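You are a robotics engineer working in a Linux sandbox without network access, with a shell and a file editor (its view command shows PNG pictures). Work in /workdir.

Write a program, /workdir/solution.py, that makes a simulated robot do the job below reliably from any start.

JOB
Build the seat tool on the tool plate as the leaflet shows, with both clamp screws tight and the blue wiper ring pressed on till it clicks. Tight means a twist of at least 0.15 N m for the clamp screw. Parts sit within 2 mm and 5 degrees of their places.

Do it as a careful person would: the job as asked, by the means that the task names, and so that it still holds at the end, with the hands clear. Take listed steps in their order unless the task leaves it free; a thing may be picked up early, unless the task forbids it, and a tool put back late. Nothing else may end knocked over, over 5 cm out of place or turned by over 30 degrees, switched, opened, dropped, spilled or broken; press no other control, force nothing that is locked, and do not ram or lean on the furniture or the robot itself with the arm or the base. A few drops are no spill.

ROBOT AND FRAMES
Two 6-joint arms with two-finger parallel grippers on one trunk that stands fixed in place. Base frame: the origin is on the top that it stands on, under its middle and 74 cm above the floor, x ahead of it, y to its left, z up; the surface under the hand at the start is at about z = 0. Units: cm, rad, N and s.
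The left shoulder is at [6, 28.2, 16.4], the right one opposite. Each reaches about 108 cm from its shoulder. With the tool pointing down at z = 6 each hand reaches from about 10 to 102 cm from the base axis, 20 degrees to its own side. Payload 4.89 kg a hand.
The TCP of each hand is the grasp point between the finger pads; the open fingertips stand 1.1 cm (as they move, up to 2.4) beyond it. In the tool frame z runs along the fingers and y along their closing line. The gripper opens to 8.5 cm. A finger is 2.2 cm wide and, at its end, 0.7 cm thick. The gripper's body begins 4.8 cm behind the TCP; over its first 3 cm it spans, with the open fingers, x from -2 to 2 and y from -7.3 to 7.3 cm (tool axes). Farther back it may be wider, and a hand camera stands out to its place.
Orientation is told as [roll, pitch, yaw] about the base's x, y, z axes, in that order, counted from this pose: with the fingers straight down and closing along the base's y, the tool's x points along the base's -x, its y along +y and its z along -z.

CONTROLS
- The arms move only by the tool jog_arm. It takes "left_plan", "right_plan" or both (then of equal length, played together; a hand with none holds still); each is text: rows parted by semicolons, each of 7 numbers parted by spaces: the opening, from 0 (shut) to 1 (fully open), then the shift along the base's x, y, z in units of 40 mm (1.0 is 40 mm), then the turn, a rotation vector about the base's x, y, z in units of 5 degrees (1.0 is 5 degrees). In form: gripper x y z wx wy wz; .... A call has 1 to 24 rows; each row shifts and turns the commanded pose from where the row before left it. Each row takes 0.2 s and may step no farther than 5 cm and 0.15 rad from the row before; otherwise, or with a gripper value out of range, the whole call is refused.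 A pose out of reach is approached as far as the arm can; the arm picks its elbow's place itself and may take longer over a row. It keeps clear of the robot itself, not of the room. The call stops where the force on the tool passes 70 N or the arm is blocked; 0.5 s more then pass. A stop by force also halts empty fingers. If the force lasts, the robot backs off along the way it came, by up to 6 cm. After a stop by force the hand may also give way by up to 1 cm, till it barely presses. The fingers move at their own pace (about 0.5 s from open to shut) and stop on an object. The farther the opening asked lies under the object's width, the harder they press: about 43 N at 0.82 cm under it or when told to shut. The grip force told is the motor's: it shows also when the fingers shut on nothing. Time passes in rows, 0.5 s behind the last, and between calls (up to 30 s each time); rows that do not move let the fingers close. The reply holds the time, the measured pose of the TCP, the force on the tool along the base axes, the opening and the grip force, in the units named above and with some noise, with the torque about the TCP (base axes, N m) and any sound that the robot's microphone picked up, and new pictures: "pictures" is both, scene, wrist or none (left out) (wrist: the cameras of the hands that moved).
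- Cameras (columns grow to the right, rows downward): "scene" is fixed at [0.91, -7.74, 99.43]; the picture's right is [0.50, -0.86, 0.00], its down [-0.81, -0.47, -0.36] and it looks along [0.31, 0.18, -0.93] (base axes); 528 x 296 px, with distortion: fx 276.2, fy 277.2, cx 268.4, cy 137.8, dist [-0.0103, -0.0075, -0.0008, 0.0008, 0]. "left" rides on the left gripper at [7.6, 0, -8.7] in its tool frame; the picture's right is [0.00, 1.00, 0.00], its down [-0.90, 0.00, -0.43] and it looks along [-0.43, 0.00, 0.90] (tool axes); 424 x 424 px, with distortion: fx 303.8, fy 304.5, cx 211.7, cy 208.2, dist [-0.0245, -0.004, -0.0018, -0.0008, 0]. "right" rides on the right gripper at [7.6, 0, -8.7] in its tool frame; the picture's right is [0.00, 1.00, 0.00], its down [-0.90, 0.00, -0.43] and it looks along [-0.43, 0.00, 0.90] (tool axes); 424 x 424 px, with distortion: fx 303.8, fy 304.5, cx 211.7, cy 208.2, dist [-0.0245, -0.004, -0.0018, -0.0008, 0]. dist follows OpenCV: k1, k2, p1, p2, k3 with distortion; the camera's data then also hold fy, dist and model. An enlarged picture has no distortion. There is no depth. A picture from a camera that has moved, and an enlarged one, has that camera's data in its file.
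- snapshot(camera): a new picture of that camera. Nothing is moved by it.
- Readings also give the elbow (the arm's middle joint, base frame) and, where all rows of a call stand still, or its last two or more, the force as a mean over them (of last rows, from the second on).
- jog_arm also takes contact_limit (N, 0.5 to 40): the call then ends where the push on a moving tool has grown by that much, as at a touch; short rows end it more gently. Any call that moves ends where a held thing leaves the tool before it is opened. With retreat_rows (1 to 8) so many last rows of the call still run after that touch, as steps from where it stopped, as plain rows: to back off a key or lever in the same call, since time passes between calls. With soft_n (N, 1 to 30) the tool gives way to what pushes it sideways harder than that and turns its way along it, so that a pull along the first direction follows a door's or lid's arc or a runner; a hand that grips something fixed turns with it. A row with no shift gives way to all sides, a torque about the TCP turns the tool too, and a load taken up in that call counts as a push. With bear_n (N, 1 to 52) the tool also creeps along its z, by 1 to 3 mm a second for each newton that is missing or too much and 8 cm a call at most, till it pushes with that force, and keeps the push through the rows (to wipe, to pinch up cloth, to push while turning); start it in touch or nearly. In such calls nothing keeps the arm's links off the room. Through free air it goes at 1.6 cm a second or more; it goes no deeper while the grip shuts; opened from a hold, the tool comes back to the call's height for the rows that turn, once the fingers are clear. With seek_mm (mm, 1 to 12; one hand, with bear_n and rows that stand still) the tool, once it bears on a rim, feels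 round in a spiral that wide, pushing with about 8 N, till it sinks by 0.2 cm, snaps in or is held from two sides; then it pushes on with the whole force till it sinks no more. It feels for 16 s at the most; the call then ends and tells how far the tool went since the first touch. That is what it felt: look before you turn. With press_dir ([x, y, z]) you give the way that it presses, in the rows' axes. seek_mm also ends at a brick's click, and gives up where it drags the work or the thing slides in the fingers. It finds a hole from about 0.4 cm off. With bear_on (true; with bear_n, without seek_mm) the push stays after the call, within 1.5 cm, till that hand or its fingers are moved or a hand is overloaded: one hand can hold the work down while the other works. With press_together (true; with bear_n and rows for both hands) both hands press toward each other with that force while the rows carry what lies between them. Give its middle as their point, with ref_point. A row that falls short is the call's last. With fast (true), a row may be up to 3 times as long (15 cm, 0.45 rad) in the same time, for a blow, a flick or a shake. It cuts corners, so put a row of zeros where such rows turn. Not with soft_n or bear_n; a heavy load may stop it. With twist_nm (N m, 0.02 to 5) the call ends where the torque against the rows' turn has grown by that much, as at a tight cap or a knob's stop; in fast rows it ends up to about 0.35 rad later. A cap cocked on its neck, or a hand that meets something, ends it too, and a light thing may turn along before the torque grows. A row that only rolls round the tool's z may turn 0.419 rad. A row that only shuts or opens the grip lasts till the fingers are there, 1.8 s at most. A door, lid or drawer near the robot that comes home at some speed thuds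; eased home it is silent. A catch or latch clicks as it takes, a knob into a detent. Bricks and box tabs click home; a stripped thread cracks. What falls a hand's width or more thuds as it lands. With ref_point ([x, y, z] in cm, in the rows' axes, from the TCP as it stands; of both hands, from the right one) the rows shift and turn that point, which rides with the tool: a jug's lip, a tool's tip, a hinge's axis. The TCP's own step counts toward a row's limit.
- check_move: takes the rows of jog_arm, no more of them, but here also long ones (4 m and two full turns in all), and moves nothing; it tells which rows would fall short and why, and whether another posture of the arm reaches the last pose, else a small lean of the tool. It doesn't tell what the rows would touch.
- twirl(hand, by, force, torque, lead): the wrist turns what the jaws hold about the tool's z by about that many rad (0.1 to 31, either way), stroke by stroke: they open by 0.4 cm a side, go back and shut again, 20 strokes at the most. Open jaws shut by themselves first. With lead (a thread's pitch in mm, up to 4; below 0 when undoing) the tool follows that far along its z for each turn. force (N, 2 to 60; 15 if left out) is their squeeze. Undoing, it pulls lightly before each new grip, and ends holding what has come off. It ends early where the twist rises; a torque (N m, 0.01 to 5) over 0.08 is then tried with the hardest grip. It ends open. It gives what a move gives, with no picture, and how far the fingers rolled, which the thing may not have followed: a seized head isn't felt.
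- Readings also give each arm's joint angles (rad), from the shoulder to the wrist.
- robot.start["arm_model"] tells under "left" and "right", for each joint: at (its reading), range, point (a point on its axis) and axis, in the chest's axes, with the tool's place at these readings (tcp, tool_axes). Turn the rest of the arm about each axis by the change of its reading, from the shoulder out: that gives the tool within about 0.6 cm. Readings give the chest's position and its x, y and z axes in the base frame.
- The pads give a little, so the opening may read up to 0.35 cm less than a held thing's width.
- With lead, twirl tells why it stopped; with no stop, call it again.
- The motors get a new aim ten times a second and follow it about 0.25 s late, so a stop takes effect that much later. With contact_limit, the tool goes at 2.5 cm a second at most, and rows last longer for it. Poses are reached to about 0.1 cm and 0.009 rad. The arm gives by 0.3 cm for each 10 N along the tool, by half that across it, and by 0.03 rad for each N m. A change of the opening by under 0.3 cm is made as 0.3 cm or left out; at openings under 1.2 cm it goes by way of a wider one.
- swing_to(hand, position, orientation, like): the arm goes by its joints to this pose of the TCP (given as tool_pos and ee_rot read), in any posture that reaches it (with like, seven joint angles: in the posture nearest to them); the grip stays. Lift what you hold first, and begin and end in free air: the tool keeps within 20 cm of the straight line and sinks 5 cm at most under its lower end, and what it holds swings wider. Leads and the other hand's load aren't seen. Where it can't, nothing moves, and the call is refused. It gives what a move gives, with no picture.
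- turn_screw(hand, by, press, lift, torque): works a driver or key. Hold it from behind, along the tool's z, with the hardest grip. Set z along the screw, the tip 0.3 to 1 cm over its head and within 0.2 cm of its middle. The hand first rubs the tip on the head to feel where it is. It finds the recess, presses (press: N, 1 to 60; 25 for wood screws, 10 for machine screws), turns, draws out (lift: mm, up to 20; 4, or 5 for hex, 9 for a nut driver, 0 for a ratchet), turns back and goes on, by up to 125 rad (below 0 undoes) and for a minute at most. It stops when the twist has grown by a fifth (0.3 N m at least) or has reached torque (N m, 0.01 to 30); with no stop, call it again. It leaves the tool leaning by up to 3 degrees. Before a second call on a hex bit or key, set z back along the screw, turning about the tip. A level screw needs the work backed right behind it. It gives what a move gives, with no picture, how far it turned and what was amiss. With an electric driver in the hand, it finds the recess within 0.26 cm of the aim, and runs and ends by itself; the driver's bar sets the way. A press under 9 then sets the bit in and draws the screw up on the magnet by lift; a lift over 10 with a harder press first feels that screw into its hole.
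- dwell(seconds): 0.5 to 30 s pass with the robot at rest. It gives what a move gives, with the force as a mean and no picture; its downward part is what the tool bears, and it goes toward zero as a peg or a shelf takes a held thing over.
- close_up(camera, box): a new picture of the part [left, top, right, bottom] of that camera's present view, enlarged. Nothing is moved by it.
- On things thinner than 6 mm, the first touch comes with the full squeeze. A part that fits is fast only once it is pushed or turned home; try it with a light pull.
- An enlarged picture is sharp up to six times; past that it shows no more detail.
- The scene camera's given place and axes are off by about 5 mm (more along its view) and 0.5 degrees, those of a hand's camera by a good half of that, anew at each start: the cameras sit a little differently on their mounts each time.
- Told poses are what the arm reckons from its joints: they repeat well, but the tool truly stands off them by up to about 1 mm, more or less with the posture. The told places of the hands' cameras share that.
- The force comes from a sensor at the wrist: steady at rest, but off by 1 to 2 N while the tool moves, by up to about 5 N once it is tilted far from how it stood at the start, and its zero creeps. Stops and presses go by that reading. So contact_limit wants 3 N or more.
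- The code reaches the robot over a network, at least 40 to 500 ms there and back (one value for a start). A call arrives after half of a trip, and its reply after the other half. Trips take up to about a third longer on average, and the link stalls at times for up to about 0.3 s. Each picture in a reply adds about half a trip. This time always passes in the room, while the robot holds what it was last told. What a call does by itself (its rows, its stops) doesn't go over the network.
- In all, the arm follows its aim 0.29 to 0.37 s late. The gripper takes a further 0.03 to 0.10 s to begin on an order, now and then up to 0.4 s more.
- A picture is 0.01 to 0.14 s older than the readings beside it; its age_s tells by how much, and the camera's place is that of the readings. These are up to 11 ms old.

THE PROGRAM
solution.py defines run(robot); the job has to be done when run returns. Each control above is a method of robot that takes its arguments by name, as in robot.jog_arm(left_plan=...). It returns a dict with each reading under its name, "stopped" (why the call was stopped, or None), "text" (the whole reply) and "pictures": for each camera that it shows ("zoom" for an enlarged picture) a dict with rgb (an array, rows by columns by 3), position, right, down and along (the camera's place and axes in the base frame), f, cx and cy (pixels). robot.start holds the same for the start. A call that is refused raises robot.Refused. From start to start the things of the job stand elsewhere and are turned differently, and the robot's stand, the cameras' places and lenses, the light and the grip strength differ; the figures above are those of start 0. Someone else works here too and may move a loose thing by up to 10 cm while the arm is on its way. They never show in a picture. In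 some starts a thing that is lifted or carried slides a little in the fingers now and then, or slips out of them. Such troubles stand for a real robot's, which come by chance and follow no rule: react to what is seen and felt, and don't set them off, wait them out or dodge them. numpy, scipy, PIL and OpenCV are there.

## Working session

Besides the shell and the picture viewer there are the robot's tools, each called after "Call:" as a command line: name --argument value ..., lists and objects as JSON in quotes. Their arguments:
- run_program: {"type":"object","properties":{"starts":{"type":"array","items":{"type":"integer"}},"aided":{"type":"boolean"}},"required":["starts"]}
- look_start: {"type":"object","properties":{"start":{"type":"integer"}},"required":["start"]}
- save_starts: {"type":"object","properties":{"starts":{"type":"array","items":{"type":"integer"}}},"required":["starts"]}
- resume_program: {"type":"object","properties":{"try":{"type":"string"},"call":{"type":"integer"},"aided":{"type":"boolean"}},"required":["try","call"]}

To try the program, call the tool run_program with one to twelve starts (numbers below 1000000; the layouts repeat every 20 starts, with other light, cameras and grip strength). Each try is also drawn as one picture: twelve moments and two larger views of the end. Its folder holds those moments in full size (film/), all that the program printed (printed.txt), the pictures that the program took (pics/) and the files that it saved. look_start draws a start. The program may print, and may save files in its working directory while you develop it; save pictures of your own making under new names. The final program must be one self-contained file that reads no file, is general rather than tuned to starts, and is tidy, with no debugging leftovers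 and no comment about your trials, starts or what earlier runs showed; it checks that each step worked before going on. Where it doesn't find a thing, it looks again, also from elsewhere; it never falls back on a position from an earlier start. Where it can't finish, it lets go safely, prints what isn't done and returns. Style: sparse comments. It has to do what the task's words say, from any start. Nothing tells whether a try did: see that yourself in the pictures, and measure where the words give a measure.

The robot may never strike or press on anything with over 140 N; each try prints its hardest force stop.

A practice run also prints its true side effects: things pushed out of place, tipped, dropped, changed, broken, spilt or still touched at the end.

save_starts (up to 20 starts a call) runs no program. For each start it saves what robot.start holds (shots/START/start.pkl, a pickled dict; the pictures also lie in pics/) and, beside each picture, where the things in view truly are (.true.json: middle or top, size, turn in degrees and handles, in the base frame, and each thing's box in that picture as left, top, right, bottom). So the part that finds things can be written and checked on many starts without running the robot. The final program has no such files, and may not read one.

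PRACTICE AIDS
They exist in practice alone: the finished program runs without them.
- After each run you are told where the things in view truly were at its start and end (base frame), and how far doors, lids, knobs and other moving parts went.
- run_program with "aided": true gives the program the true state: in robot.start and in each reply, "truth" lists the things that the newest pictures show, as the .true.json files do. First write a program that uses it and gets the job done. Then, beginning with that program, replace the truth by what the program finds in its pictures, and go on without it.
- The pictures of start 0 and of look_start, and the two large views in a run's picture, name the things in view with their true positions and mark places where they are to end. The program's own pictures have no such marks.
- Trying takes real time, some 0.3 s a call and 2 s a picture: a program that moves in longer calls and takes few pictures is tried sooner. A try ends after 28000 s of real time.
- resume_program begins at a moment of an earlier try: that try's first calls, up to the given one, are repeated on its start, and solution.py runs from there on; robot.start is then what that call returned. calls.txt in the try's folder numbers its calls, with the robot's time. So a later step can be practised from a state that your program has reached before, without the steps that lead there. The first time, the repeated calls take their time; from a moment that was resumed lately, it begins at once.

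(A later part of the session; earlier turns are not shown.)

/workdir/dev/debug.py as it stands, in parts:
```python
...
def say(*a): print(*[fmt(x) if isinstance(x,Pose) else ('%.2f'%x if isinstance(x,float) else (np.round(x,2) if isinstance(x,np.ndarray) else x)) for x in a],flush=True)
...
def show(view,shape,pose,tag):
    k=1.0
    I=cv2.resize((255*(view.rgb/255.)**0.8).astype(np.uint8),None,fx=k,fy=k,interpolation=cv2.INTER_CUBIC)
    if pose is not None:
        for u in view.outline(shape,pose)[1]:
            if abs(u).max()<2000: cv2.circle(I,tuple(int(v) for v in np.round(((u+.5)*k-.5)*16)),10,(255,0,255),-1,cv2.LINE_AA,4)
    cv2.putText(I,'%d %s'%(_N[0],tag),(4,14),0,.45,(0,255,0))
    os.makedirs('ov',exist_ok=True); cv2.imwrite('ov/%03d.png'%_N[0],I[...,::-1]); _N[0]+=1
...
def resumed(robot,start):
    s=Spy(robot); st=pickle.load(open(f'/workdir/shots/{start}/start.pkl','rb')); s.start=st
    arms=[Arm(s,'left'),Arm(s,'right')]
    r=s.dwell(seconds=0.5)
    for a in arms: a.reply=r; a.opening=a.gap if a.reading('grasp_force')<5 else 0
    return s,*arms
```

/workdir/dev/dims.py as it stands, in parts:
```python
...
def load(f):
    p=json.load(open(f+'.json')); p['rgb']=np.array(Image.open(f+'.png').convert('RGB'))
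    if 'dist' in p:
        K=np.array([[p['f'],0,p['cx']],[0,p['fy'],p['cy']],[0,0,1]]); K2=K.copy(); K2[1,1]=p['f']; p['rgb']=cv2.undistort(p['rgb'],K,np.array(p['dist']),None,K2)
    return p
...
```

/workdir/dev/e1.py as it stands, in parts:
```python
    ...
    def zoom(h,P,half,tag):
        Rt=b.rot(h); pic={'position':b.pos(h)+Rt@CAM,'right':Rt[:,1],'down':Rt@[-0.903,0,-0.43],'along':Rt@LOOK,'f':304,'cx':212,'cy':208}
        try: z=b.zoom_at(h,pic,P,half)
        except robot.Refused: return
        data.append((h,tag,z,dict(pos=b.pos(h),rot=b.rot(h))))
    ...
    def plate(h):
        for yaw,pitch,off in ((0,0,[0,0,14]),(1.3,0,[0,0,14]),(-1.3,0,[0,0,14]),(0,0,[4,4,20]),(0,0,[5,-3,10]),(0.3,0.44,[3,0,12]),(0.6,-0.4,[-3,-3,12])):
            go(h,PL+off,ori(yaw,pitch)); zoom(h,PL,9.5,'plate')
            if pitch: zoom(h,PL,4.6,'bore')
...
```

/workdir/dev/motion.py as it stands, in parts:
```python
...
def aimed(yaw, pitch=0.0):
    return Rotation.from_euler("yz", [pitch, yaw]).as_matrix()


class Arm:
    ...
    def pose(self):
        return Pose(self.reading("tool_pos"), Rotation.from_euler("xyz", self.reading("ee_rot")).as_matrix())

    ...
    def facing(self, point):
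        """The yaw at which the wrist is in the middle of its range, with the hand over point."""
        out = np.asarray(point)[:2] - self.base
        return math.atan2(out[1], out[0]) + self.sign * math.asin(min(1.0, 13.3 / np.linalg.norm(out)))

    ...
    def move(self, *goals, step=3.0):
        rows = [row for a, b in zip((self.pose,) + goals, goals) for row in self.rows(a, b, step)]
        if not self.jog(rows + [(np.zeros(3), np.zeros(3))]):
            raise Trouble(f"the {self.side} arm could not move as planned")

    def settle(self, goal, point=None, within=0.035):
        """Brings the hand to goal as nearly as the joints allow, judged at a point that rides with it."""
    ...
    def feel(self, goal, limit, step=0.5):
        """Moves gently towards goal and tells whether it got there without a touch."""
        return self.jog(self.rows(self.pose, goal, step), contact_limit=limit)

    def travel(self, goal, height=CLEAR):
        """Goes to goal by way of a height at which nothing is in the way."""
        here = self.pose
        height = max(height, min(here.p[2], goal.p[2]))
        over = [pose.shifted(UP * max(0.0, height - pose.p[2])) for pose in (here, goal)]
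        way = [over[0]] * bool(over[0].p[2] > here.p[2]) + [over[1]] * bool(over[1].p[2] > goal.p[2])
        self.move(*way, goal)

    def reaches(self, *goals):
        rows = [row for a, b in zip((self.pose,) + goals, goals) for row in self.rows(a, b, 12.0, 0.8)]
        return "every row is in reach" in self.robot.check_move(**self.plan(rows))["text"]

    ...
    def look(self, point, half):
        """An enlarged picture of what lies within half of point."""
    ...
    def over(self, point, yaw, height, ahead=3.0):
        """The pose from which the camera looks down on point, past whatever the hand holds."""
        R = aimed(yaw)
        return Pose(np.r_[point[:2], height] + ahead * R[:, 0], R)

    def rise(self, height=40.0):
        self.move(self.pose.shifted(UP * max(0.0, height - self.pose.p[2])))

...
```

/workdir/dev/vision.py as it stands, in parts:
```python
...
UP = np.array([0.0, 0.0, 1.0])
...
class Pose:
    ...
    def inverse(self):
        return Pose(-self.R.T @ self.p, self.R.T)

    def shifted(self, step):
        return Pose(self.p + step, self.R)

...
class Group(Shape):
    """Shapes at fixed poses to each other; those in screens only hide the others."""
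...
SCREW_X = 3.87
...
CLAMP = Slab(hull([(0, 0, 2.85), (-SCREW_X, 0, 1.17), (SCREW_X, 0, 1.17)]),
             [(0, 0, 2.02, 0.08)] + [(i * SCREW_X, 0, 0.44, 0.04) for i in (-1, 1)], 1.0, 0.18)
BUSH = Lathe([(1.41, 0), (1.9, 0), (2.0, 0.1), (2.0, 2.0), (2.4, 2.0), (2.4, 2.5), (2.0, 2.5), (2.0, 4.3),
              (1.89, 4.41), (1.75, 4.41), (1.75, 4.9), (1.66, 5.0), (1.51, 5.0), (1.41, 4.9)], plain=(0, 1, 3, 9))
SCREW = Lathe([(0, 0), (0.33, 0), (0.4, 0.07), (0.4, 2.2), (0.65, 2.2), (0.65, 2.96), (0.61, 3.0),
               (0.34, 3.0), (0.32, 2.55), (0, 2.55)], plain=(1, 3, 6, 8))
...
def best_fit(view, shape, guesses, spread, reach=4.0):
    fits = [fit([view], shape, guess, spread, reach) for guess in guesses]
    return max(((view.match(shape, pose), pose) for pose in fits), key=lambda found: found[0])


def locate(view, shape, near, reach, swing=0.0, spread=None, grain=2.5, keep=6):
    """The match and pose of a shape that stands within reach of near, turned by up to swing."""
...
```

```bash
cd /workdir; cat runs/009_start0/printed.txt; cat runs/009_start0/calls.txt | tail -40; ls runs/009_start0 runs/009_start0/*; cat dev/ov.py dev/sheet.py
```

```text
   #1 t170 dwell {'seconds': 0.5} [20.7, 2.63, 11.98] F [-0.9, 0.0, 0.0] M [-0.02, -0.13, 0.0] gap 2.24 0.0 None
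key 0.73 [28.33 30.31 0.46 yaw -89.3 tilt 0.5]
   #7 t181 jog_arm {'contact_limit': 8} [28.44, 30.29, 11.83] F [-0.8, 0.7, 1.0] M [-0.11, -0.12, -0.02] gap 3.49 0.0 None
gripped 1.60 [0.4 0.5 0.6]
   #15 t191 jog_arm {'contact_limit': 15} [28.33, 30.29, 16.88] F [-0.6, 0.0, -1.7] M [-0.02, -0.09, -0.02] gap 1.6 42.7 None
key held 0.52 [0.35 -0.03 -11.47 yaw 179.1 tilt 2.3] axis [-2.3  -0.19] was [-0.04 -0.04 -11.47 yaw 179.6 tilt 0.3]
   #21 t262 turn_screw {'by': 60, 'press': 10, 'lift': 5, 'torque': 0.3} [22.68, 6.87, 17.0] F [-0.4, 0.3, -1.3] M [-0.05, -0.06, -0.01] gap 1.6 42.6 turned: 14.765
after [22.70 6.73 5.53 yaw 102.9 tilt 1.1] ['right_elbow', 'chest position', 'chest axes', 'turned', 'truth', 'pictures']
   #23 t312 turn_screw {'by': 60, 'press': 10, 'lift': 5, 'torque': 0.3} [22.71, 7.01, 16.79] F [-0.6, 0.9, -0.3] M [-0.15, -0.1, -0.02] gap 1.6 42.3 turned: 11.589
after [22.75 6.81 5.32 yaw 97.3 tilt 1.4] ['right_elbow', 'chest position', 'chest axes', 'turned', 'truth', 'pictures']
   #25 t372 turn_screw {'by': 60, 'press': 10, 'lift': 5, 'torque': 0.3} [22.73, 6.82, 16.4] F [-0.1, 0.9, 0.0] M [-0.08, -0.02, -0.02] gap 1.6 43.1 turned: 9.931 | stopped: the twist has grown
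after [22.79 6.77 4.93 yaw 122.3 tilt 0.9] ['right_elbow', 'chest position', 'chest axes', 'turned', 'truth', 'pictures']
   #26 t374 jog_arm {'contact_limit': 15} [22.73, 6.79, 18.4] F [-0.3, 0.2, -1.3] M [-0.02, -0.05, -0.01] gap 1.6 42.7 None
key held 0.37 [-0.17 -0.08 -11.24 yaw -179.9 tilt 1.1] axis [-1.12  0.16] was [-0.04 -0.04 -11.47 yaw 179.6 tilt 0.3]
   #35 t428 turn_screw {'by': 60, 'press': 10, 'lift': 5, 'torque': 0.3} [19.45, -0.11, 17.0] F [-0.9, 0.7, 0.0] M [-0.08, -0.12, -0.01] gap 1.6 42.4 turned: 4.939 | stopped: the twist has grown
after [19.54 -0.22 5.53 yaw 159.1 tilt 0.9] ['right_elbow', 'chest position', 'chest axes', 'turned', 'truth', 'pictures']
   #36 t430 jog_arm {'contact_limit': 15} [19.44, -0.14, 19.01] F [-0.4, 0.3, -1.1] M [-0.08, -0.05, -0.02] gap 1.6 43.3 None
key held 0.42 [0.19 -0.10 -11.77 yaw 178.6 tilt 1.9] axis [-1.89  0.38] was [-0.04 -0.04 -11.47 yaw 179.6 tilt 0.3]
117 166.8 s jog_arm
118 168.5 s jog_arm
119 168.6 s close_up
120 169.7 s dwell
121 171.4 s jog_arm
122 174.9 s jog_arm
123 175.0 s close_up
124 176.8 s jog_arm
125 178.9 s jog_arm
126 181.4 s jog_arm
127 182.4 s jog_arm
128 183.5 s jog_arm
129 184.6 s jog_arm
130 185.7 s jog_arm
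131 186.8 s jog_arm
132 188.1 s jog_arm
133 188.2 s close_up
134 190.9 s jog_arm
135 192.6 s jog_arm
136 192.7 s close_up
137 196.1 s jog_arm
138 197.2 s jog_arm
139 197.2 s snapshot
140 261.9 s turn_screw
141 262.9 s jog_arm
142 312.5 s turn_screw
143 313.6 s jog_arm
144 372.1 s turn_screw
145 373.8 s jog_arm
146 373.8 s close_up
147 378.7 s jog_arm
148 379.8 s jog_arm
149 380.9 s jog_arm
150 382.2 s jog_arm
151 383.4 s jog_arm
152 384.5 s jog_arm
153 384.6 s snapshot
154 428.5 s turn_screw
155 430.0 s jog_arm
156 430.0 s close_up
runs/009_start0/calls.txt
runs/009_start0/film.png
runs/009_start0/printed.txt
runs/009_start0/solution.py

runs/009_start0:
calls.txt
film
film.png
ov
pics
printed.txt
solution.py

runs/009_start0/film:
00_0s.png
01_18s.png
02_37s.png
03_54s.png
04_72s.png
05_92s.png
06_104s.png
07_126s.png
08_151s.png
09_179s.png
10_313s.png
11_430s.png

runs/009_start0/ov:
000.png
001.png
002.png
003.png
004.png

runs/009_start0/pics:
145_zoom.json
145_zoom.png
149_zoom.json
149_zoom.png
160_zoom.json
160_zoom.png
164_zoom.json
164_zoom.png
167_right.json
167_right.png
177_zoom.json
177_zoom.png
184_right.json
184_right.png
188_zoom.json
188_zoom.png
import sys,glob; sys.path.insert(0,'/workdir/dev')
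import cv2,numpy as np
run,cols,scale=sys.argv[1],int(sys.argv[2]),float(sys.argv[3]); sel=[]
d=sorted(glob.glob(f'/workdir/runs/{run}*'))[0]
for a in sys.argv[4:]:
    lo,hi=a.split('-') if '-' in a else (a,a); sel+=[f'{d}/ov/{i:03d}.png' for i in range(int(lo),int(hi)+1)]
ims=[cv2.resize(i,None,fx=scale,fy=scale,interpolation=cv2.INTER_AREA) for i in map(cv2.imread,[f for f in sel if glob.glob(f)])]
h,w=ims[0].shape[:2]; W=np.zeros((h*((len(ims)+cols-1)//cols),w*cols,3),np.uint8)
for k,i in enumerate(ims): W[h*(k//cols):h*(k//cols+1),w*(k%cols):w*(k%cols+1)]=i
cv2.imwrite('/workdir/v.png',W)
import sys,glob
from PIL import Image,ImageDraw
def sheet(files,cols,out='v.png',size=None):
    ims=[Image.open(f).convert('RGB') for f in files]
    w=size or max(i.width for i in ims); h=size or max(i.height for i in ims)
    W=Image.new('RGB',(w*cols,h*((len(ims)+cols-1)//cols)))
    for k,(i,f) in enumerate(zip(ims,files)):
        if size: i.thumbnail((w,h))
        ImageDraw.Draw(i).text((3,3),f.split('/')[-1][:-4],fill=(255,0,255))
        W.paste(i,(w*(k%cols),h*(k//cols)))
    W.save(out)
if __name__=='__main__':
    out,cols,run=sys.argv[1],int(sys.argv[2]),sys.argv[3]
    fs=sorted(glob.glob(f'runs/{run}*/pics/*.png'))
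    sel=[]
    for a in sys.argv[4:]:
        lo,hi=(a.split('-')+[a])[:2] if '-' in a else (a,a)
        sel+=[f for f in fs if int(lo)<=int(f.split('/')[-1].split('_')[0])<=int(hi)]
    sheet(sel,cols,out)
```

```bash
cd /workdir; cat runs/008_start0/printed.txt | cut -c1-260
```

```text
cal 0.88 [21.07 3.46 0.28 yaw 64.4 tilt 0.2]
cal 0.83 [21.05 3.38 0.29 yaw 64.4 tilt 0.0]
cal 0.85 [21.01 3.39 0.33 yaw 64.3 tilt 0.5]
cal 0.85 [21.04 3.52 0.27 yaw 64.4 tilt 0.4]
mount [-0.07 -0.24  0.23] [-5.18  0.13  2.03] [21.07 3.42 0.03 yaw 64.3 tilt 0.0] 0.03
bush 0.81 [28.11 20.64 0.49 yaw 0.0 tilt 0.0]
bush 0.82 [28.13 20.63 0.47 yaw 0.0 tilt 0.0]
   #22 t37 jog_arm {'contact_limit': 8} [28.11, 20.66, 5.46] F [-0.5, 0.2, 0.5] M [-0.07, -0.09, 0.01] gap 4.91 0.1 None
at [ 0.04 -0.06  0.03] [-0.4  0.7 -0.4]
gripped 4.00 42.20 [-1.1  0.1  0.3]
   #29 t46 jog_arm {'contact_limit': 15} [28.14, 20.54, 7.88] F [-0.8, 0.2, -2.9] M [-0.01, -0.12, -0.02] gap 4.0 42.5 None
lifted 4.00 [-0.8  0.2 -2.9]
bush held 0.79 [0.03 0.02 -4.97 yaw -90.0 tilt 0.5] axis [-0.22 -0.42] was [0.06 0.03 -5.00 yaw -90.0 tilt 0.2]
plate 0.77 [21.10 3.43 0.01 yaw 64.3 tilt 0.0]
bush held 0.80 [0.08 0.02 -4.97 yaw -90.0 tilt 0.4] axis [-0.22 -0.33] was [0.03 0.02 -4.97 yaw -90.0 tilt 0.5]
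above [-0.02  0.    2.23] [-0.3  0.6 -3. ]
   #39 t59 jog_arm {'contact_limit': 12} [21.08, 3.37, 5.77] F [-2.1, -1.2, 5.0] M [-0.11, -0.09, 0.04] gap 4.0 43.0 None
in True [ 0.    0.   -0.01] [-1.6 -1.2  5.1] 4.00
bush in 0.81 [21.08 3.46 0.78 yaw 64.3 tilt 0.0]
clamp 0.74 [21.05 28.54 1.28 yaw -89.2 tilt 0.0]
clamp 0.76 [21.05 28.56 1.30 yaw -89.4 tilt 0.0]
   #50 t74 jog_arm {'contact_limit': 8} [20.88, 28.01, 3.48] F [-1.0, 1.3, -0.9] M [-0.15, -0.14, -0.09] gap 6.64 0.1 None
at [-0.02  0.01  0.  ] [0.3 0.3 0.1]
gripped 5.68 42.60 [ 0.6  0.6 -0.4]
   #55 t81 jog_arm {'contact_limit': 15} [20.9, 27.97, 6.01] F [-0.1, 0.7, -3.4] M [-0.08, -0.02, -0.04] gap 5.68 42.8 None
lifted 5.68 [-0.1  0.7 -3.4]
clamp held 0.76 [-0.13 0.00 -2.33 yaw -168.3 tilt 16.9] axis [16.67  0.34] was [-0.11 -0.02 -2.30 yaw -168.3 tilt 17.2]
clamp held 0.76 [-0.11 -0.03 -2.31 yaw -168.4 tilt 17.0] axis [16.78  0.24] was [-0.13 0.00 -2.33 yaw -168.3 tilt 16.9]
above [0.03 0.01 2.77] [-0.4  0.7 -2.3]
   #62 t92 jog_arm {'contact_limit': 12} [20.78, 3.04, 5.56] F [-0.1, 0.1, -2.5] M [-0.04, 0.01, -0.03] gap 5.68 42.2 stopped in row 11 (right hand): the force on the tool changed by as much as was asked; the commanded pose now lies on the row's line, as far a
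in False [0.05 0.03 0.06] [-0.2  0.1 -2.4] 5.68
clamp on 0.81 [21.08 3.48 3.28 yaw 64.5 tilt 0.0]
screw 0.57 [23.33 20.61 0.50 yaw 0.0 tilt 0.0]
screw 0.50 [23.34 20.58 0.50 yaw 0.0 tilt 0.0]
   #73 t108 jog_arm {'contact_limit': 8} [23.36, 20.55, 5.14] F [-0.8, 0.4, 0.7] M [-0.08, -0.11, 0.01] gap 2.24 0.1 None
at [ 0.02 -0.03 -0.03] [-0.8  0.4  0.7]
gripped 1.32 43.30 [-0.9  0.7  1.2]
   #75 t111 jog_arm {'contact_limit': 15} [23.36, 20.5, 7.62] F [-1.0, 1.1, -0.1] M [-0.19, -0.14, 0.0] gap 1.32 42.1 None
lifted 1.32 [-1.   1.1 -0.1]
screw held 0.69 [0.02 0.03 -4.62 yaw 0.3 tilt 1.9] axis [-1.89  0.09] was [-0.03 0.03 -4.65 yaw 0.3 tilt 0.1]
screw held 0.69 [0.16 -0.03 -4.88 yaw 0.3 tilt 1.4] axis [-0.48  1.27] was [0.02 0.03 -4.62 yaw 0.3 tilt 1.9]
above [0.   0.06 1.71] [-0.8 -0.5 -0.1]
   #86 t126 jog_arm {'contact_limit': 6} [22.82, 6.84, 7.4] F [-0.4, 0.2, 0.7] M [0.01, -0.05, -0.03] gap 1.32 42.7 stopped in row 8 (right hand): the force on the tool changed by as much as was asked; the commanded pose now lies on the row's line, as far alon
in False [-0.01  0.08 -0.29] [-0.2 -0.4  0.7] 1.32
screw in 0.75 [22.76 6.90 2.81 yaw 64.3 tilt 0.0]
screw 0.62 [19.74 20.50 0.50 yaw 0.0 tilt 0.0]
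screw 0.50 [19.72 20.53 0.50 yaw 0.0 tilt 0.0]
   #97 t141 jog_arm {'contact_limit': 8} [19.78, 20.57, 5.12] F [-0.8, -0.1, 0.1] M [-0.01, -0.12, -0.01] gap 2.2 0.3 None
at [-0.02 -0.02 -0.01] [-0.3  0.8 -0.3]
gripped 1.32 42.80 [ 0.  -0.2  0. ]
   #104 t150 jog_arm {'contact_limit': 15} [19.7, 20.56, 7.65] F [-0.1, 0.2, 0.1] M [-0.03, -0.03, -0.02] gap 1.32 42.7 None
lifted 1.32 [-0.1  0.2  0.1]
screw held 0.65 [0.35 -0.04 -5.01 yaw 0.0 tilt 0.6] axis [-0.43  0.47] was [0.06 -0.08 -4.65 yaw 0.0 tilt 0.4]
screw held 0.69 [0.21 -0.02 -4.77 yaw -0.0 tilt 1.2] axis [-1.2  0.1] was [0.35 -0.04 -5.01 yaw 0.0 tilt 0.6]
above [0.   0.09 1.68] [-1.1 -0.4  0. ]
   #115 t164 jog_arm {'contact_limit': 6} [19.38, -0.12, 7.36] F [-0.7, -0.5, 0.5] M [0.03, -0.04, 0.01] gap 1.32 43.1 stopped in row 7 (right hand): the force on the tool changed by as much as was asked; the commanded pose now lies on the row's line, as far a
in False [ 0.02  0.02 -0.22] [-0.6 -0.2 -0.2] 1.32
screw in 0.81 [19.36 -0.15 2.80 yaw 64.3 tilt 0.0]
```

```bash
cd /workdir; cat > dev/e5.py <<'EOF'
def run(robot):
    _VERB[0]=2
    robot,L,arm=resumed(robot,0)
    mp,mR,pp,py=pickle.load(open('/workdir/runs/008_start0/state.pkl','rb')); arm.mount=Pose(mp,mR); plate=Pose(pp,yaw=py)
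    arm.rise(26)
    c=plate([0,0,4])
    for yaw,pitch in ((plate.yaw+math.pi/2,.5),(plate.yaw-math.pi/2,.7)):
        R=aimed(yaw,-pitch)
        g=Pose(c+R@[0,0,20]+R[:,0]*5,R)
        if not arm.reaches(g): say('no'); continue
        arm.move(g)
        v=arm.look(c,6); show(v,CLAMP,None,'c')
        r=robot.snapshot(camera='right')
        for t in r['truth']: print(t)
EOF
cat dev/vision.py dev/motion.py dev/debug.py dev/e3lib.py dev/e5.py > solution.py
```

```text
(no output)
```

Call:
resume_program --try "009_start0" --call 156 --aided true

```text
start 0: the program ran to its end; ended at 466 s after 8 calls; force stops 0; side effects: tool key is still touched; picture: runs/010_start0/film.png
truly, at the start (base frame, cm): tool plate middle [21.0, 3.4, 1.4], turned 64.0 degrees; bronze guide bush middle [28.1, 20.6, 3.0], turned -89.0 degrees; oval clamp middle [21.0, 28.5, 1.8], turned -89.0 degrees; seat mandrel middle [28.7, -14.3, 4.4], turned -95.0 degrees; brass setting ring middle [21.3, -21.7, 1.6], turned -95.0 degrees; blue wiper ring middle [22.0, -13.8, 1.0], turned -95.0 degrees; seat tool leaflet middle [49.6, -5.7, 13.3], turned -95.0 degrees; yellow hex key middle [28.4, 30.2, 6.2], turned -89.0 degrees
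truly, at the end (base frame, cm): tool plate middle [21.0, 3.4, 1.4], turned 64.0 degrees; bronze guide bush middle [21.0, 3.4, 3.3], turned -89.0 degrees; oval clamp middle [21.0, 3.4, 3.9], turned -115.0 degrees; seat mandrel middle [28.7, -14.3, 4.4], turned -95.0 degrees; brass setting ring middle [21.3, -21.7, 1.6], turned -95.0 degrees; clamp screw middle [22.7, 6.9, 3.6], turned -143.0 degrees; clamp screw middle [19.3, -0.1, 4.0], turned 34.0 degrees; blue wiper ring middle [22.0, -13.8, 1.0], turned -95.0 degrees; yellow hex key middle [23.2, 2.4, 18.6], turned -26.0 degrees; seat tool leaflet middle [49.6, -5.7, 13.3], turned -95.0 degrees; mandrel tray middle [25.0, -18.0, 1.0], turned -95.0 degrees; bush tray middle [24.4, 25.8, 2.4], turned -89.0 degrees
   #1 t456 dwell {'seconds': 0.5} [19.28, -0.15, 19.41] F [0.1, 0.3, -1.0] M [-0.06, 0.0, -0.03] gap 1.6 42.7 None
{'name': 'tool plate', 'centre': [21.0, 3.4, 1.4], 'size': [16.0, 10.4, 2.8], 'yaw': 64.0, 'tilt': 0, 'foot_top_z': [0.0, 2.8]}
{'name': 'bronze guide bush', 'centre': [21.0, 3.4, 3.3], 'size': [4.8, 4.8, 5.0], 'yaw': -89.0, 'tilt': 0, 'foot_top_z': [0.8, 5.8]}
{'name': 'oval clamp', 'centre': [21.0, 3.4, 3.9], 'size': [10.1, 5.7, 1.0], 'yaw': -115.0, 'tilt': 3, 'foot_top_z': [3.2, 4.7]}
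{'name': 'brass setting ring', 'centre': [21.3, -21.7, 1.6], 'size': [3.4, 3.4, 0.8], 'yaw': -95.0, 'tilt': 0, 'foot_top_z': [1.2, 2.0]}
{'name': 'clamp screw', 'centre': [22.7, 6.9, 3.6], 'size': [1.3, 1.3, 3.0], 'yaw': -143.0, 'tilt': 0, 'foot_top_z': [2.1, 5.1]}
{'name': 'clamp screw', 'centre': [19.3, -0.1, 4.0], 'size': [1.3, 1.3, 3.0], 'yaw': 34.0, 'tilt': 0, 'foot_top_z': [2.5, 5.5]}
{'name': 'blue wiper ring', 'centre': [22.0, -13.8, 1.0], 'size': [4.4, 4.4, 1.0], 'yaw': -95.0, 'tilt': 0, 'foot_top_z': [0.5, 1.5]}
{'name': 'yellow hex key', 'centre': [23.2, 2.4, 18.6], 'size': [8.4, 1.6, 11.4], 'yaw': -26.0, 'tilt': 28, 'foot_top_z': [11.6, 25.6]}
{'name': 'seat tool leaflet', 'centre': [49.6, -5.7, 13.3], 'size': [42.0, 19.3, 26.5], 'yaw': -95.0, 'tilt': 0, 'foot_top_z': [0.0, 26.5]}
{'name': 'mandrel tray', 'centre': [25.0, -18.0, 1.0], 'size': [19.0, 15.0, 1.9], 'yaw': -95.0, 'tilt': 0, 'foot_top_z': [0.0, 1.9]}
{'name': 'bush tray', 'centre': [24.4, 25.8, 2.4], 'size': [19.0, 15.0, 4.7], 'yaw': -89.0, 'tilt': 0, 'foot_top_z': [0.0, 4.7]}
no
```

```bash
cd /workdir; python dev/ov.py 010 1 1.5 0
```

```text
(no output)
```

View /workdir/v.png

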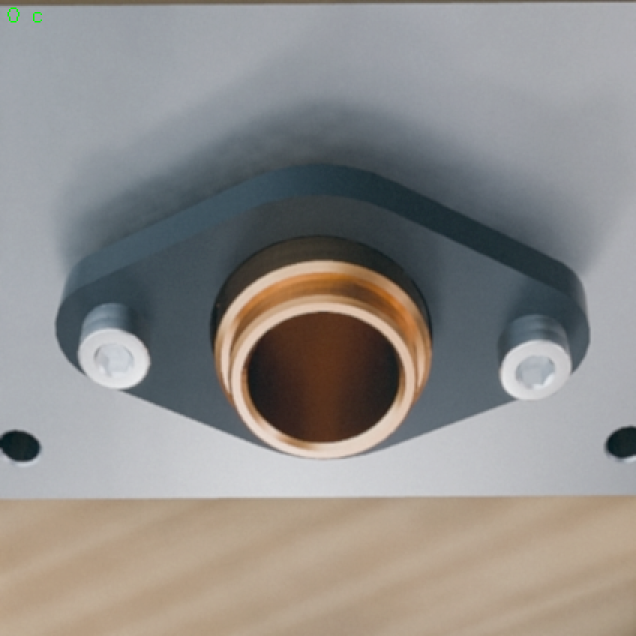

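```bash
cd /workdir
cat > dev/e6.py <<'EOF'
def tr(robot,names=('clamp screw','oval clamp','yellow hex key')):
    r=robot.snapshot(camera='scene')
    print('      truth',[(t['name'][-5:],t['centre'],t['yaw'],t['tilt']) for t in r['truth'] if t['name'] in names],flush=True)
def heads(arm,plate,yaw,ahead=9):
    arm.travel(arm.over(plate.p,yaw,20,-ahead+7.6-7.6),20)
    v=arm.look(plate([0,0,4.5]),6)
    m,c=locate(v,Group([(CLAMP,Pose()),(BUSH,Pose([0,0,-2.5]))],period=math.pi),plate@Pose([0,0,3.3]),.3,.02,spread=[.2,.2,.02,0,0,.03])
    out=[]
    for sg in(1,-1):
        sh=Group([(SCREW,Pose())],[(CLAMP,Pose([-sg*SCREW_X,0,.9]))],0)
        near=Pose(c.p+plate.R@[sg*SCREW_X,0,-.85],yaw=plate.yaw)
        w=arm.look(near([0,0,2.5]),1.5)
        ms,p=best_fit(w,sh,[near.shifted(UP*z) for z in np.arange(-.4,.41,.1)],[.01,.01,.2,0,0,0])
        show(w,sh,p,'head'); out.append((round(ms,2),round(p.p[2]-c.p[2]+3.3,3)))
    say('heads',m,c,out)
def run(robot):
    _VERB[0]=1
    robot,L,arm=resumed(robot,0)
    mp,mR,pp,py=pickle.load(open('/workdir/runs/008_start0/state.pkl','rb')); arm.mount=Pose(mp,mR); plate=Pose(pp,yaw=py)
    held=Pose([-.04,-.04,-11.47],yaw=math.pi)
    tr(robot)
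    heads(arm,plate,plate.yaw+math.pi/2,6); heads(arm,plate,plate.yaw-math.pi/2,6); heads(arm,plate,plate.yaw,8)
    for sg,z,by in((1,5.8,3),(1,5.7,20),(-1,5.8,3),(-1,5.7,20)):
        top=plate([sg*SCREW_X,0,z])
        g=Pose(top+UP*.5,yaw=arm.facing(top)+held.yaw)@held.inverse()
        arm.travel(g.shifted(UP*1),20); arm.settle(g,held.p); t=arm.reply['time']
        arm.reply=r=robot.turn_screw(hand='right',by=by,press=10,lift=5,torque=0.3)
        say('after',r['time']-t,arm.pose@held,arm.pose); tr(robot)
        arm.feel(arm.pose.shifted(UP*1.5),15)
        heads(arm,plate,plate.yaw+math.pi/2,6)
EOF
cat dev/vision.py dev/motion.py dev/debug.py dev/e3lib.py dev/e6.py > solution.py
```

```text
(no output)
```

Call:
resume_program --try "009_start0" --call 139 --aided true

```text
start 0: the program ran to its end; ended at 458 s after 66 calls; force stops 0; side effects: tool key is still touched; picture: runs/011_start0/film.png
truly, at the start (base frame, cm): tool plate middle [21.0, 3.4, 1.4], turned 64.0 degrees; bronze guide bush middle [28.1, 20.6, 3.0], turned -89.0 degrees; oval clamp middle [21.0, 28.5, 1.8], turned -89.0 degrees; seat mandrel middle [28.7, -14.3, 4.4], turned -95.0 degrees; brass setting ring middle [21.3, -21.7, 1.6], turned -95.0 degrees; blue wiper ring middle [22.0, -13.8, 1.0], turned -95.0 degrees; seat tool leaflet middle [49.6, -5.7, 13.3], turned -95.0 degrees; yellow hex key middle [28.4, 30.2, 6.2], turned -89.0 degrees
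truly, at the end (base frame, cm): tool plate middle [21.0, 3.4, 1.4], turned 64.0 degrees; bronze guide bush middle [21.0, 3.4, 3.3], turned -89.0 degrees; oval clamp middle [21.0, 3.4, 3.8], turned -115.0 degrees; seat mandrel middle [28.7, -14.3, 4.4], turned -95.0 degrees; brass setting ring middle [21.3, -21.7, 1.6], turned -95.0 degrees; clamp screw middle [22.7, 6.9, 3.9], turned 42.0 degrees; clamp screw middle [19.3, -0.1, 4.0], turned -79.0 degrees; blue wiper ring middle [22.0, -13.8, 1.0], turned -95.0 degrees; yellow hex key middle [26.2, 1.1, 12.8], turned -25.0 degrees; seat tool leaflet middle [49.6, -5.7, 13.3], turned -95.0 degrees; mandrel tray middle [25.0, -18.0, 1.0], turned -95.0 degrees; bush tray middle [24.4, 25.8, 2.4], turned -89.0 degrees
np.float64(2.724)), (np.float64(0.71), np.float64(2.707))]
heads 0.20 [21.06 3.40 3.31 yaw 64.6 tilt 0.0] [(np.float64(0.54), np.float64(2.763)), (np.float64(0.76), np.float64(2.758))]
heads 0.11 [21.07 3.41 3.31 yaw 65.1 tilt 0.0] [(np.float64(0.05), np.float64(2.337)), (np.float64(0.05), np.float64(2.577))]
   #22 t260 turn_screw {'by': 3, 'press': 10, 'lift': 5, 'torque': 0.3} [22.76, 7.01, 17.02] F [-0.4, 0.0, -0.4] M [-0.01, -0.03, 0.0] gap 1.6 43.4 turned: 2.967
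after 37.50 [22.79 6.95 5.55 yaw -73.7 tilt 0.2] [22.76 7.01 17.02 yaw 106.3 tilt 0.2]
      truth [('clamp', [21.0, 3.4, 3.8], -115.0, 0), ('screw', [22.7, 6.9, 4.2], 167.0, 0), ('screw', [19.3, -0.1, 4.2], -25.0, 0), ('x key', [22.7, 6.9, 11.0], -74.0, 0)]
heads 0.18 [21.04 3.37 3.31 yaw 64.7 tilt 0.0] [(np.float64(0.51), np.float64(2.656)), (np.float64(0.72), np.float64(2.715))]
   #32 t324 turn_screw {'by': 20, 'press': 10, 'lift': 5, 'torque': 0.3} [22.69, 6.9, 17.25] F [-0.4, 0.0, -1.4] M [-0.03, -0.09, -0.01] gap 1.6 43.5 turned: 14.94
after 54.00 [22.67 6.77 5.78 yaw 107.6 tilt 0.8] [22.69 6.90 17.25 yaw -72.4 tilt 0.8]
      truth [('clamp', [21.0, 3.4, 3.8], -115.0, 0), ('screw', [22.7, 6.9, 3.9], 42.0, 0), ('screw', [19.3, -0.1, 4.2], -25.0, 0), ('x key', [22.7, 6.9, 11.2], 108.0, 1)]
heads 0.20 [21.04 3.37 3.31 yaw 64.7 tilt 0.0] [(np.float64(0.71), np.float64(2.386)), (np.float64(0.62), np.float64(2.724))]
   #46 t382 turn_screw {'by': 3, 'press': 10, 'lift': 5, 'torque': 0.3} [19.42, -0.09, 17.07] F [-0.2, 0.9, -0.6] M [-0.08, -0.2, -0.04] gap 1.6 42.4 turned: 2.985
after 38.50 [19.37 -0.06 5.60 yaw -74.8 tilt 0.6] [19.42 -0.09 17.07 yaw 105.2 tilt 0.6]
      truth [('clamp', [21.0, 3.4, 3.8], -115.0, 0), ('screw', [22.7, 6.9, 3.9], 42.0, 0), ('screw', [19.3, -0.1, 4.2], 164.0, 0), ('x key', [19.4, -0.2, 11.0], -75.0, 1)]
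heads 0.22 [21.04 3.38 3.31 yaw 64.6 tilt 0.0] [(np.float64(0.54), np.float64(2.37)), (np.float64(0.69), np.float64(2.64))]
   #59 t448 turn_screw {'by': 20, 'press': 10, 'lift': 5, 'torque': 0.3} [19.41, -0.15, 18.44] F [-0.1, 0.0, -1.3] M [-0.02, -0.04, 0.0] gap 1.6 42.4 turned: 7.714
after 51.70 [19.24 0.13 6.97 yaw 99.4 tilt 1.4] [19.41 -0.15 18.44 yaw -80.6 tilt 1.4]
      truth [('clamp', [21.0, 3.4, 3.8], -115.0, 0), ('screw', [22.7, 6.9, 3.9], 42.0, 0), ('screw', [19.3, -0.1, 4.0], -79.0, 0), ('x key', [19.3, 0.0, 11.4], 99.0, 1)]
heads 0.27 [21.07 3.41 3.31 yaw 64.7 tilt 0.0] [(np.float64(0.7), np.float64(2.385)), (np.float64(0.42), np.float64(2.45))]
```

```bash
cd /workdir; head -5 runs/011_start0/printed.txt | cut -c1-300; ls runs/011_start0/pics | head -80 | tr '\n' ' '; python dev/sheet.py v.png 4 011 0-1000 ; python - <<'EOF'
import glob,cv2,numpy as np
fs=[f for f in sorted(glob.glob('/workdir/runs/011_start0/pics/*zoom.png'))]
ims=[cv2.resize(cv2.imread(f),(300,300)) for f in fs[0::3]]
ov=[cv2.resize(cv2.imread(f),(300,300)) for f in sorted(glob.glob('/workdir/runs/011_start0/ov/*.png'))]
A=ims[:4]+[ims[-1]]+ov[:4]+ov[-1:]
cv2.imwrite('/workdir/v.png',np.vstack([np.hstack(A[:5]),np.hstack(A[5:])]))
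EOF
```

```text
      truth [('clamp', [21.0, 3.4, 3.8], -115.0, 0), ('screw', [22.7, 6.9, 4.2], -24.0, 0), ('screw', [19.3, -0.1, 4.2], -25.0, 0), ('x key', [22.7, 6.9, 11.8], -124.0, 0)]
heads 0.20 [21.02 3.39 3.31 yaw 64.6 tilt 0.0] [(np.float64(0.55), np.float64(2.724)), (np.float64(0.71), np.float64(2.707))]
heads 0.20 [21.06 3.40 3.31 yaw 64.6 tilt 0.0] [(np.float64(0.54), np.float64(2.763)), (np.float64(0.76), np.float64(2.758))]
heads 0.11 [21.07 3.41 3.31 yaw 65.1 tilt 0.0] [(np.float64(0.05), np.float64(2.337)), (np.float64(0.05), np.float64(2.577))]
   #22 t260 turn_screw {'by': 3, 'press': 10, 'lift': 5, 'torque': 0.3} [22.76, 7.01, 17.02] F [-0.4, 0.0, -0.4] M [-0.01, -0.03, 0.0] gap 1.6 43.4 turned: 2.967
169_right.json 169_right.png 171_scene.json 171_scene.png 173_zoom.json 173_zoom.png 174_zoom.json 174_zoom.png 175_zoom.json 175_zoom.png 179_zoom.json 179_zoom.png 180_zoom.json 180_zoom.png 181_zoom.json 181_zoom.png 183_zoom.json 183_zoom.png 184_zoom.json 184_zoom.png 185_zoom.json 185_zoom.png 195_scene.json 195_scene.png 198_zoom.json 198_zoom.png 199_zoom.json 199_zoom.png 200_zoom.json 200_zoom.png 206_scene.json 206_scene.png 210_zoom.json 210_zoom.png 211_zoom.json 211_zoom.png 212_zoom.json 212_zoom.png 222_scene.json 222_scene.png 225_zoom.json 225_zoom.png 226_zoom.json 226_zoom.png 227_zoom.json 227_zoom.png 236_scene.json 236_scene.png 240_zoom.json 240_zoom.png 241_zoom.json 241_zoom.png 242_zoom.json 242_zoom.png 
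```

View /workdir/v.png

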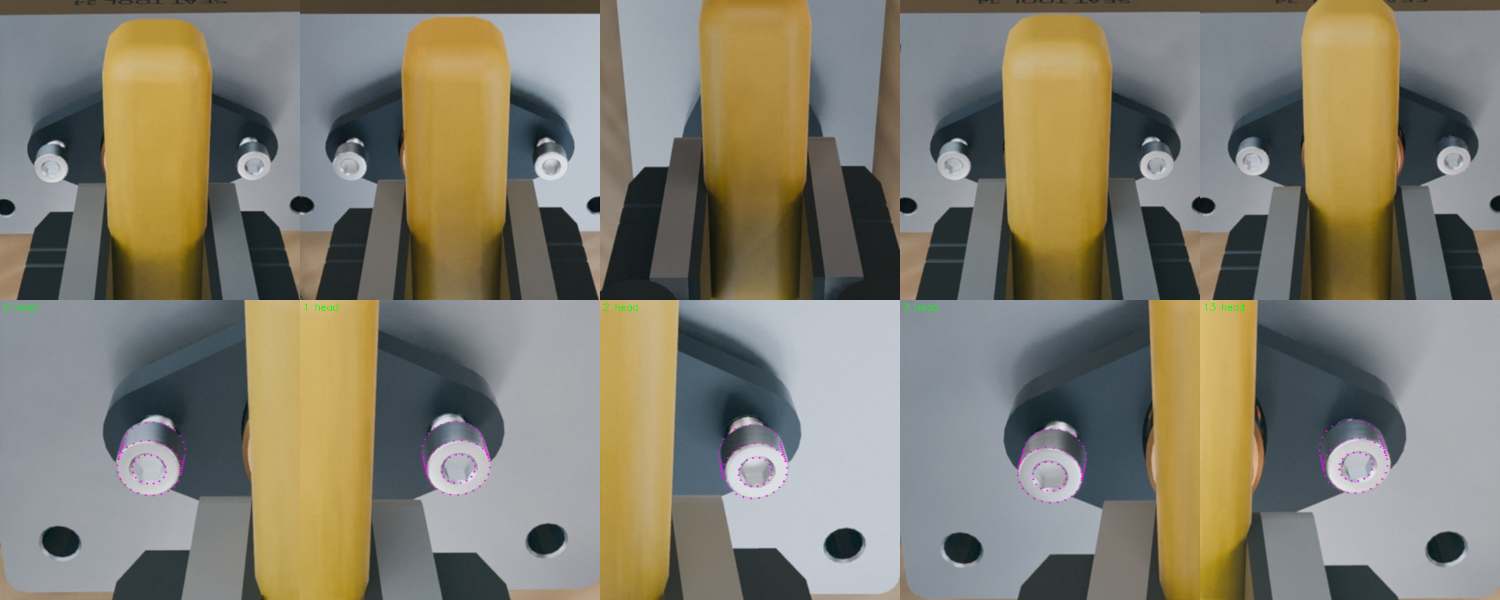

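```bash
cd /workdir; ls runs/00[2-5]_start0/pics | head -70 | tr '\n' ' '; ls pics; cat dev/e1.py | head -40
```

```text
runs/002_start0/pics: 000_left.json 000_left.png 000_right.json 000_right.png 000_scene.json 000_scene.png 001_zoom.json 001_zoom.png 002_zoom.json 002_zoom.png 003_zoom.json 003_zoom.png 004_zoom.json 004_zoom.png 005_zoom.json 005_zoom.png 006_zoom.json 006_zoom.png 007_zoom.json 007_zoom.png 008_zoom.json 008_zoom.png  runs/003_start0/pics: 000_left.json 000_left.png 000_right.json 000_right.png 000_scene.json 000_scene.png 003_right.json 003_right.png 004_zoom.json 004_zoom.png 005_zoom.json 005_zoom.png 006_zoom.json 006_zoom.png 007_zoom.json 007_zoom.png 008_zoom.json 008_zoom.png 009_zoom.json 009_zoom.png 010_zoom.json 010_zoom.png 011_zoom.json 011_zoom.png 012_zoom.json 012_zoom.png 013_zoom.json 013_zoom.png 014_zoom.json 014_zoom.png 016_zoom.json 016_zoom.png 019_right.json 019_right.png 020_zoom.json 020_zoom.png 021_zoom.json 021_zoom.png 022_zoom.json 022_zoom.png 023_zoom.json 023_zoom.png 026_right.json 026_right.png 027_zoom.json def run(robot):
    b=Bot(robot)
    def go(h,p,R):
        dp=np.array(p,float)-b.pos(h); rv=Rot.from_matrix(R@b.rot(h).T).as_rotvec()
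        r=b.jog(h,b.rows(h,dp,rv)+[[b.grip[h],0,0,0,0,0,0]]*2)
        bad=[l for l in r['text'].split('\n') if 'out of reach' in l]
        if bad: print(h,'err',np.round(b.pos(h)-p,2),np.round(Rot.from_matrix(b.rot(h)@R.T).as_rotvec(),3),bad)
    def zoom(h,P,half,tag):
        Rt=b.rot(h); pic={'position':b.pos(h)+Rt@CAM,'right':Rt[:,1],'down':Rt@[-0.903,0,-0.43],'along':Rt@LOOK,'f':304,'cx':212,'cy':208}
        try: z=b.zoom_at(h,pic,P,half)
        except robot.Refused: return
        data.append((h,tag,z,dict(pos=b.pos(h),rot=b.rot(h))))
    data=[]
    PL=np.array([21,3.4,2.8])
    h='right'
    go(h,[30,-15,37],ori())
    go(h,PL+[0,0,14],ori())
    def plate(h):
        for yaw,pitch,off in ((0,0,[0,0,14]),(1.3,0,[0,0,14]),(-1.3,0,[0,0,14]),(0,0,[4,4,20]),(0,0,[5,-3,10]),(0.3,0.44,[3,0,12]),(0.6,-0.4,[-3,-3,12])):
            go(h,PL+off,ori(yaw,pitch)); zoom(h,PL,9.5,'plate')
            if pitch: zoom(h,PL,4.6,'bore')
    plate(h)
    go(h,[25,-18,20],ori())
    parts=(([28.7,-14.3,4.4],4.6,'mandrel'),([28.1,-22.3,3.6],3.7,'pin'),([21.3,-21.7,1.6],2.3,'ring'),([22,-13.8,1],2.8,'wiper'))
    for yaw,pitch,d in ((0,0.44,24),(0,0,22),(-1.0,-0.7,24),(1.4,-0.1,24),(-2.0,-0.3,24)):
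        R=ori(yaw,pitch); go(h,[28,-14,24],R); go(h,tcp_for([25,-18,4],R,d),R)
        for P,hf,t in parts: zoom(h,P,hf,t)
        go(h,[28,-14,24],R)
    go(h,[35,-45,30],ori())
    h='left'
    go(h,[30,20,37],ori())
    plate(h)
    parts=(([28.1,20.6,3],3.6,'bush'),([21,28.5,1.8],5.6,'clamp'),([21.5,20.5,2],3.2,'screw'),([28.4,30.2,6.2],7,'key'))
    go(h,[24,18,26],ori())
    for yaw,pitch,d in ((0,0.44,29),(0.8,0,26),(1.57,-0.7,27),(2.4,-0.6,27),(1.57,0,27)):
        R=ori(yaw,pitch); go(h,[26,18,26],R); go(h,tcp_for([25,24,4],R,d),R)
        for P,hf,t in parts: zoom(h,P,hf,t)
        go(h,[26,18,26],R)
    pickle.dump(data,open('data.pkl','wb'))
    for P in ([21.1,33.1,2.3],[20.9,30.4,2.3],[28.4,35,11],[19.5,25.3,3]):
```

```bash
cd /workdir; python dev/sheet.py v.png 4 003 4-11; python -c "
from PIL import Image
i=Image.open('/workdir/v.png'); print(i.size)"
```

```text
(1696, 848)
```

View /workdir/v.png

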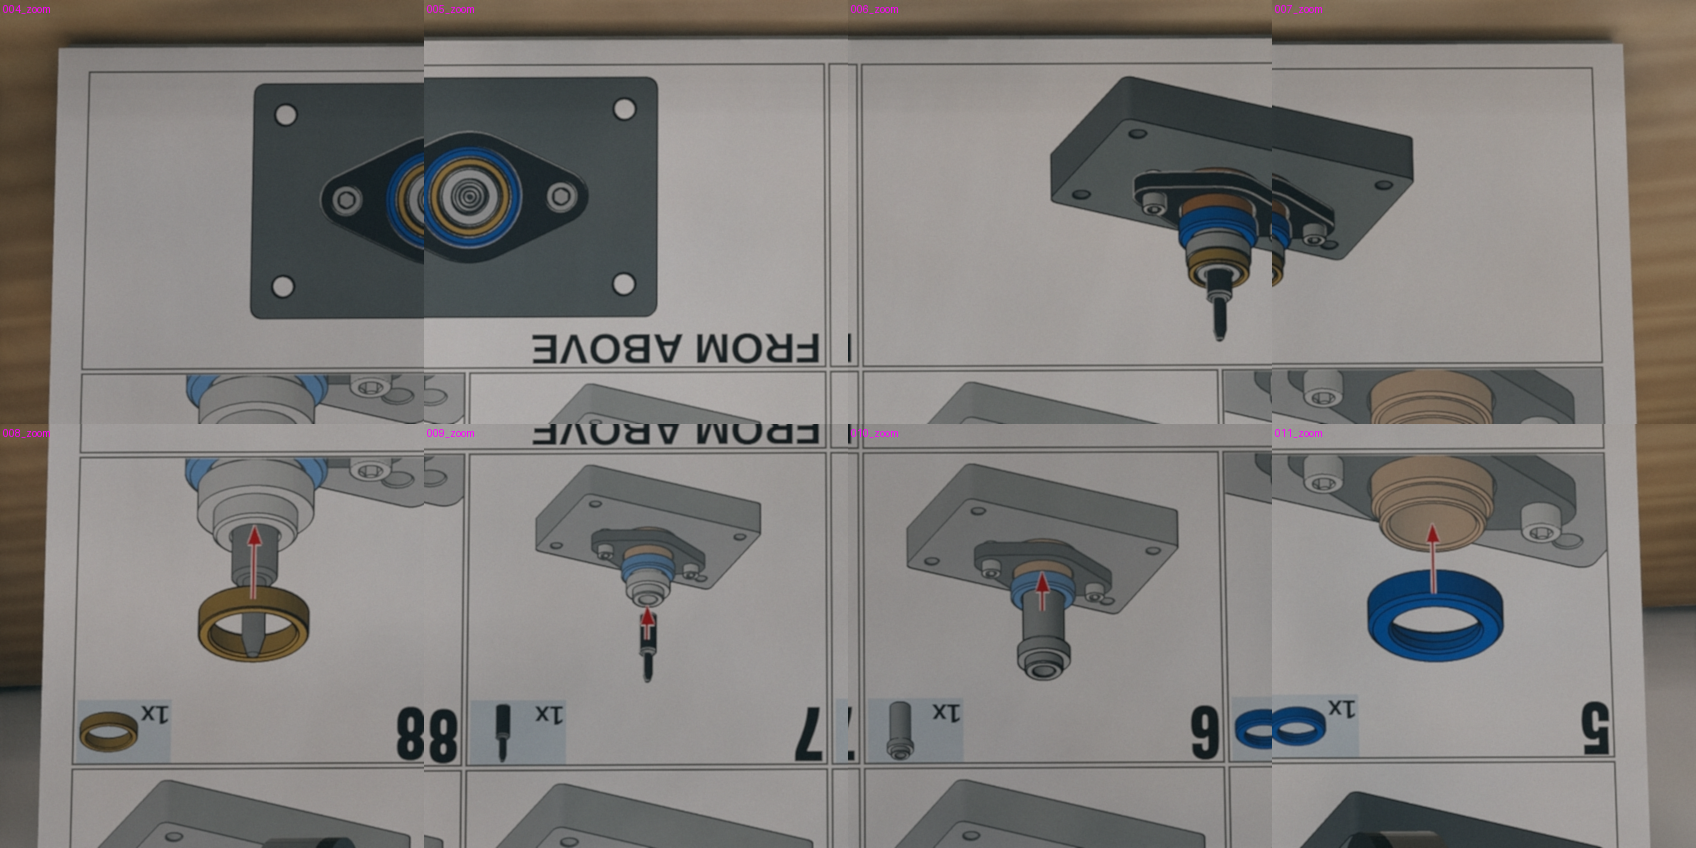

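```bash
cd /workdir; python - <<'EOF'
import cv2,numpy as np,glob
A=[cv2.imread(f'/workdir/runs/003_start0/pics/{i:03d}_zoom.png')[::-1,::-1] for i in (12,13,14,16)]
A.append(cv2.imread('/workdir/runs/003_start0/pics/003_right.png')[::-1,::-1])
cv2.imwrite('/workdir/v.png',(255*(np.hstack([cv2.resize(a,(360,360)) for a in A])/255)**.7).astype(np.uint8))
EOF
```

```text
(no output)
```

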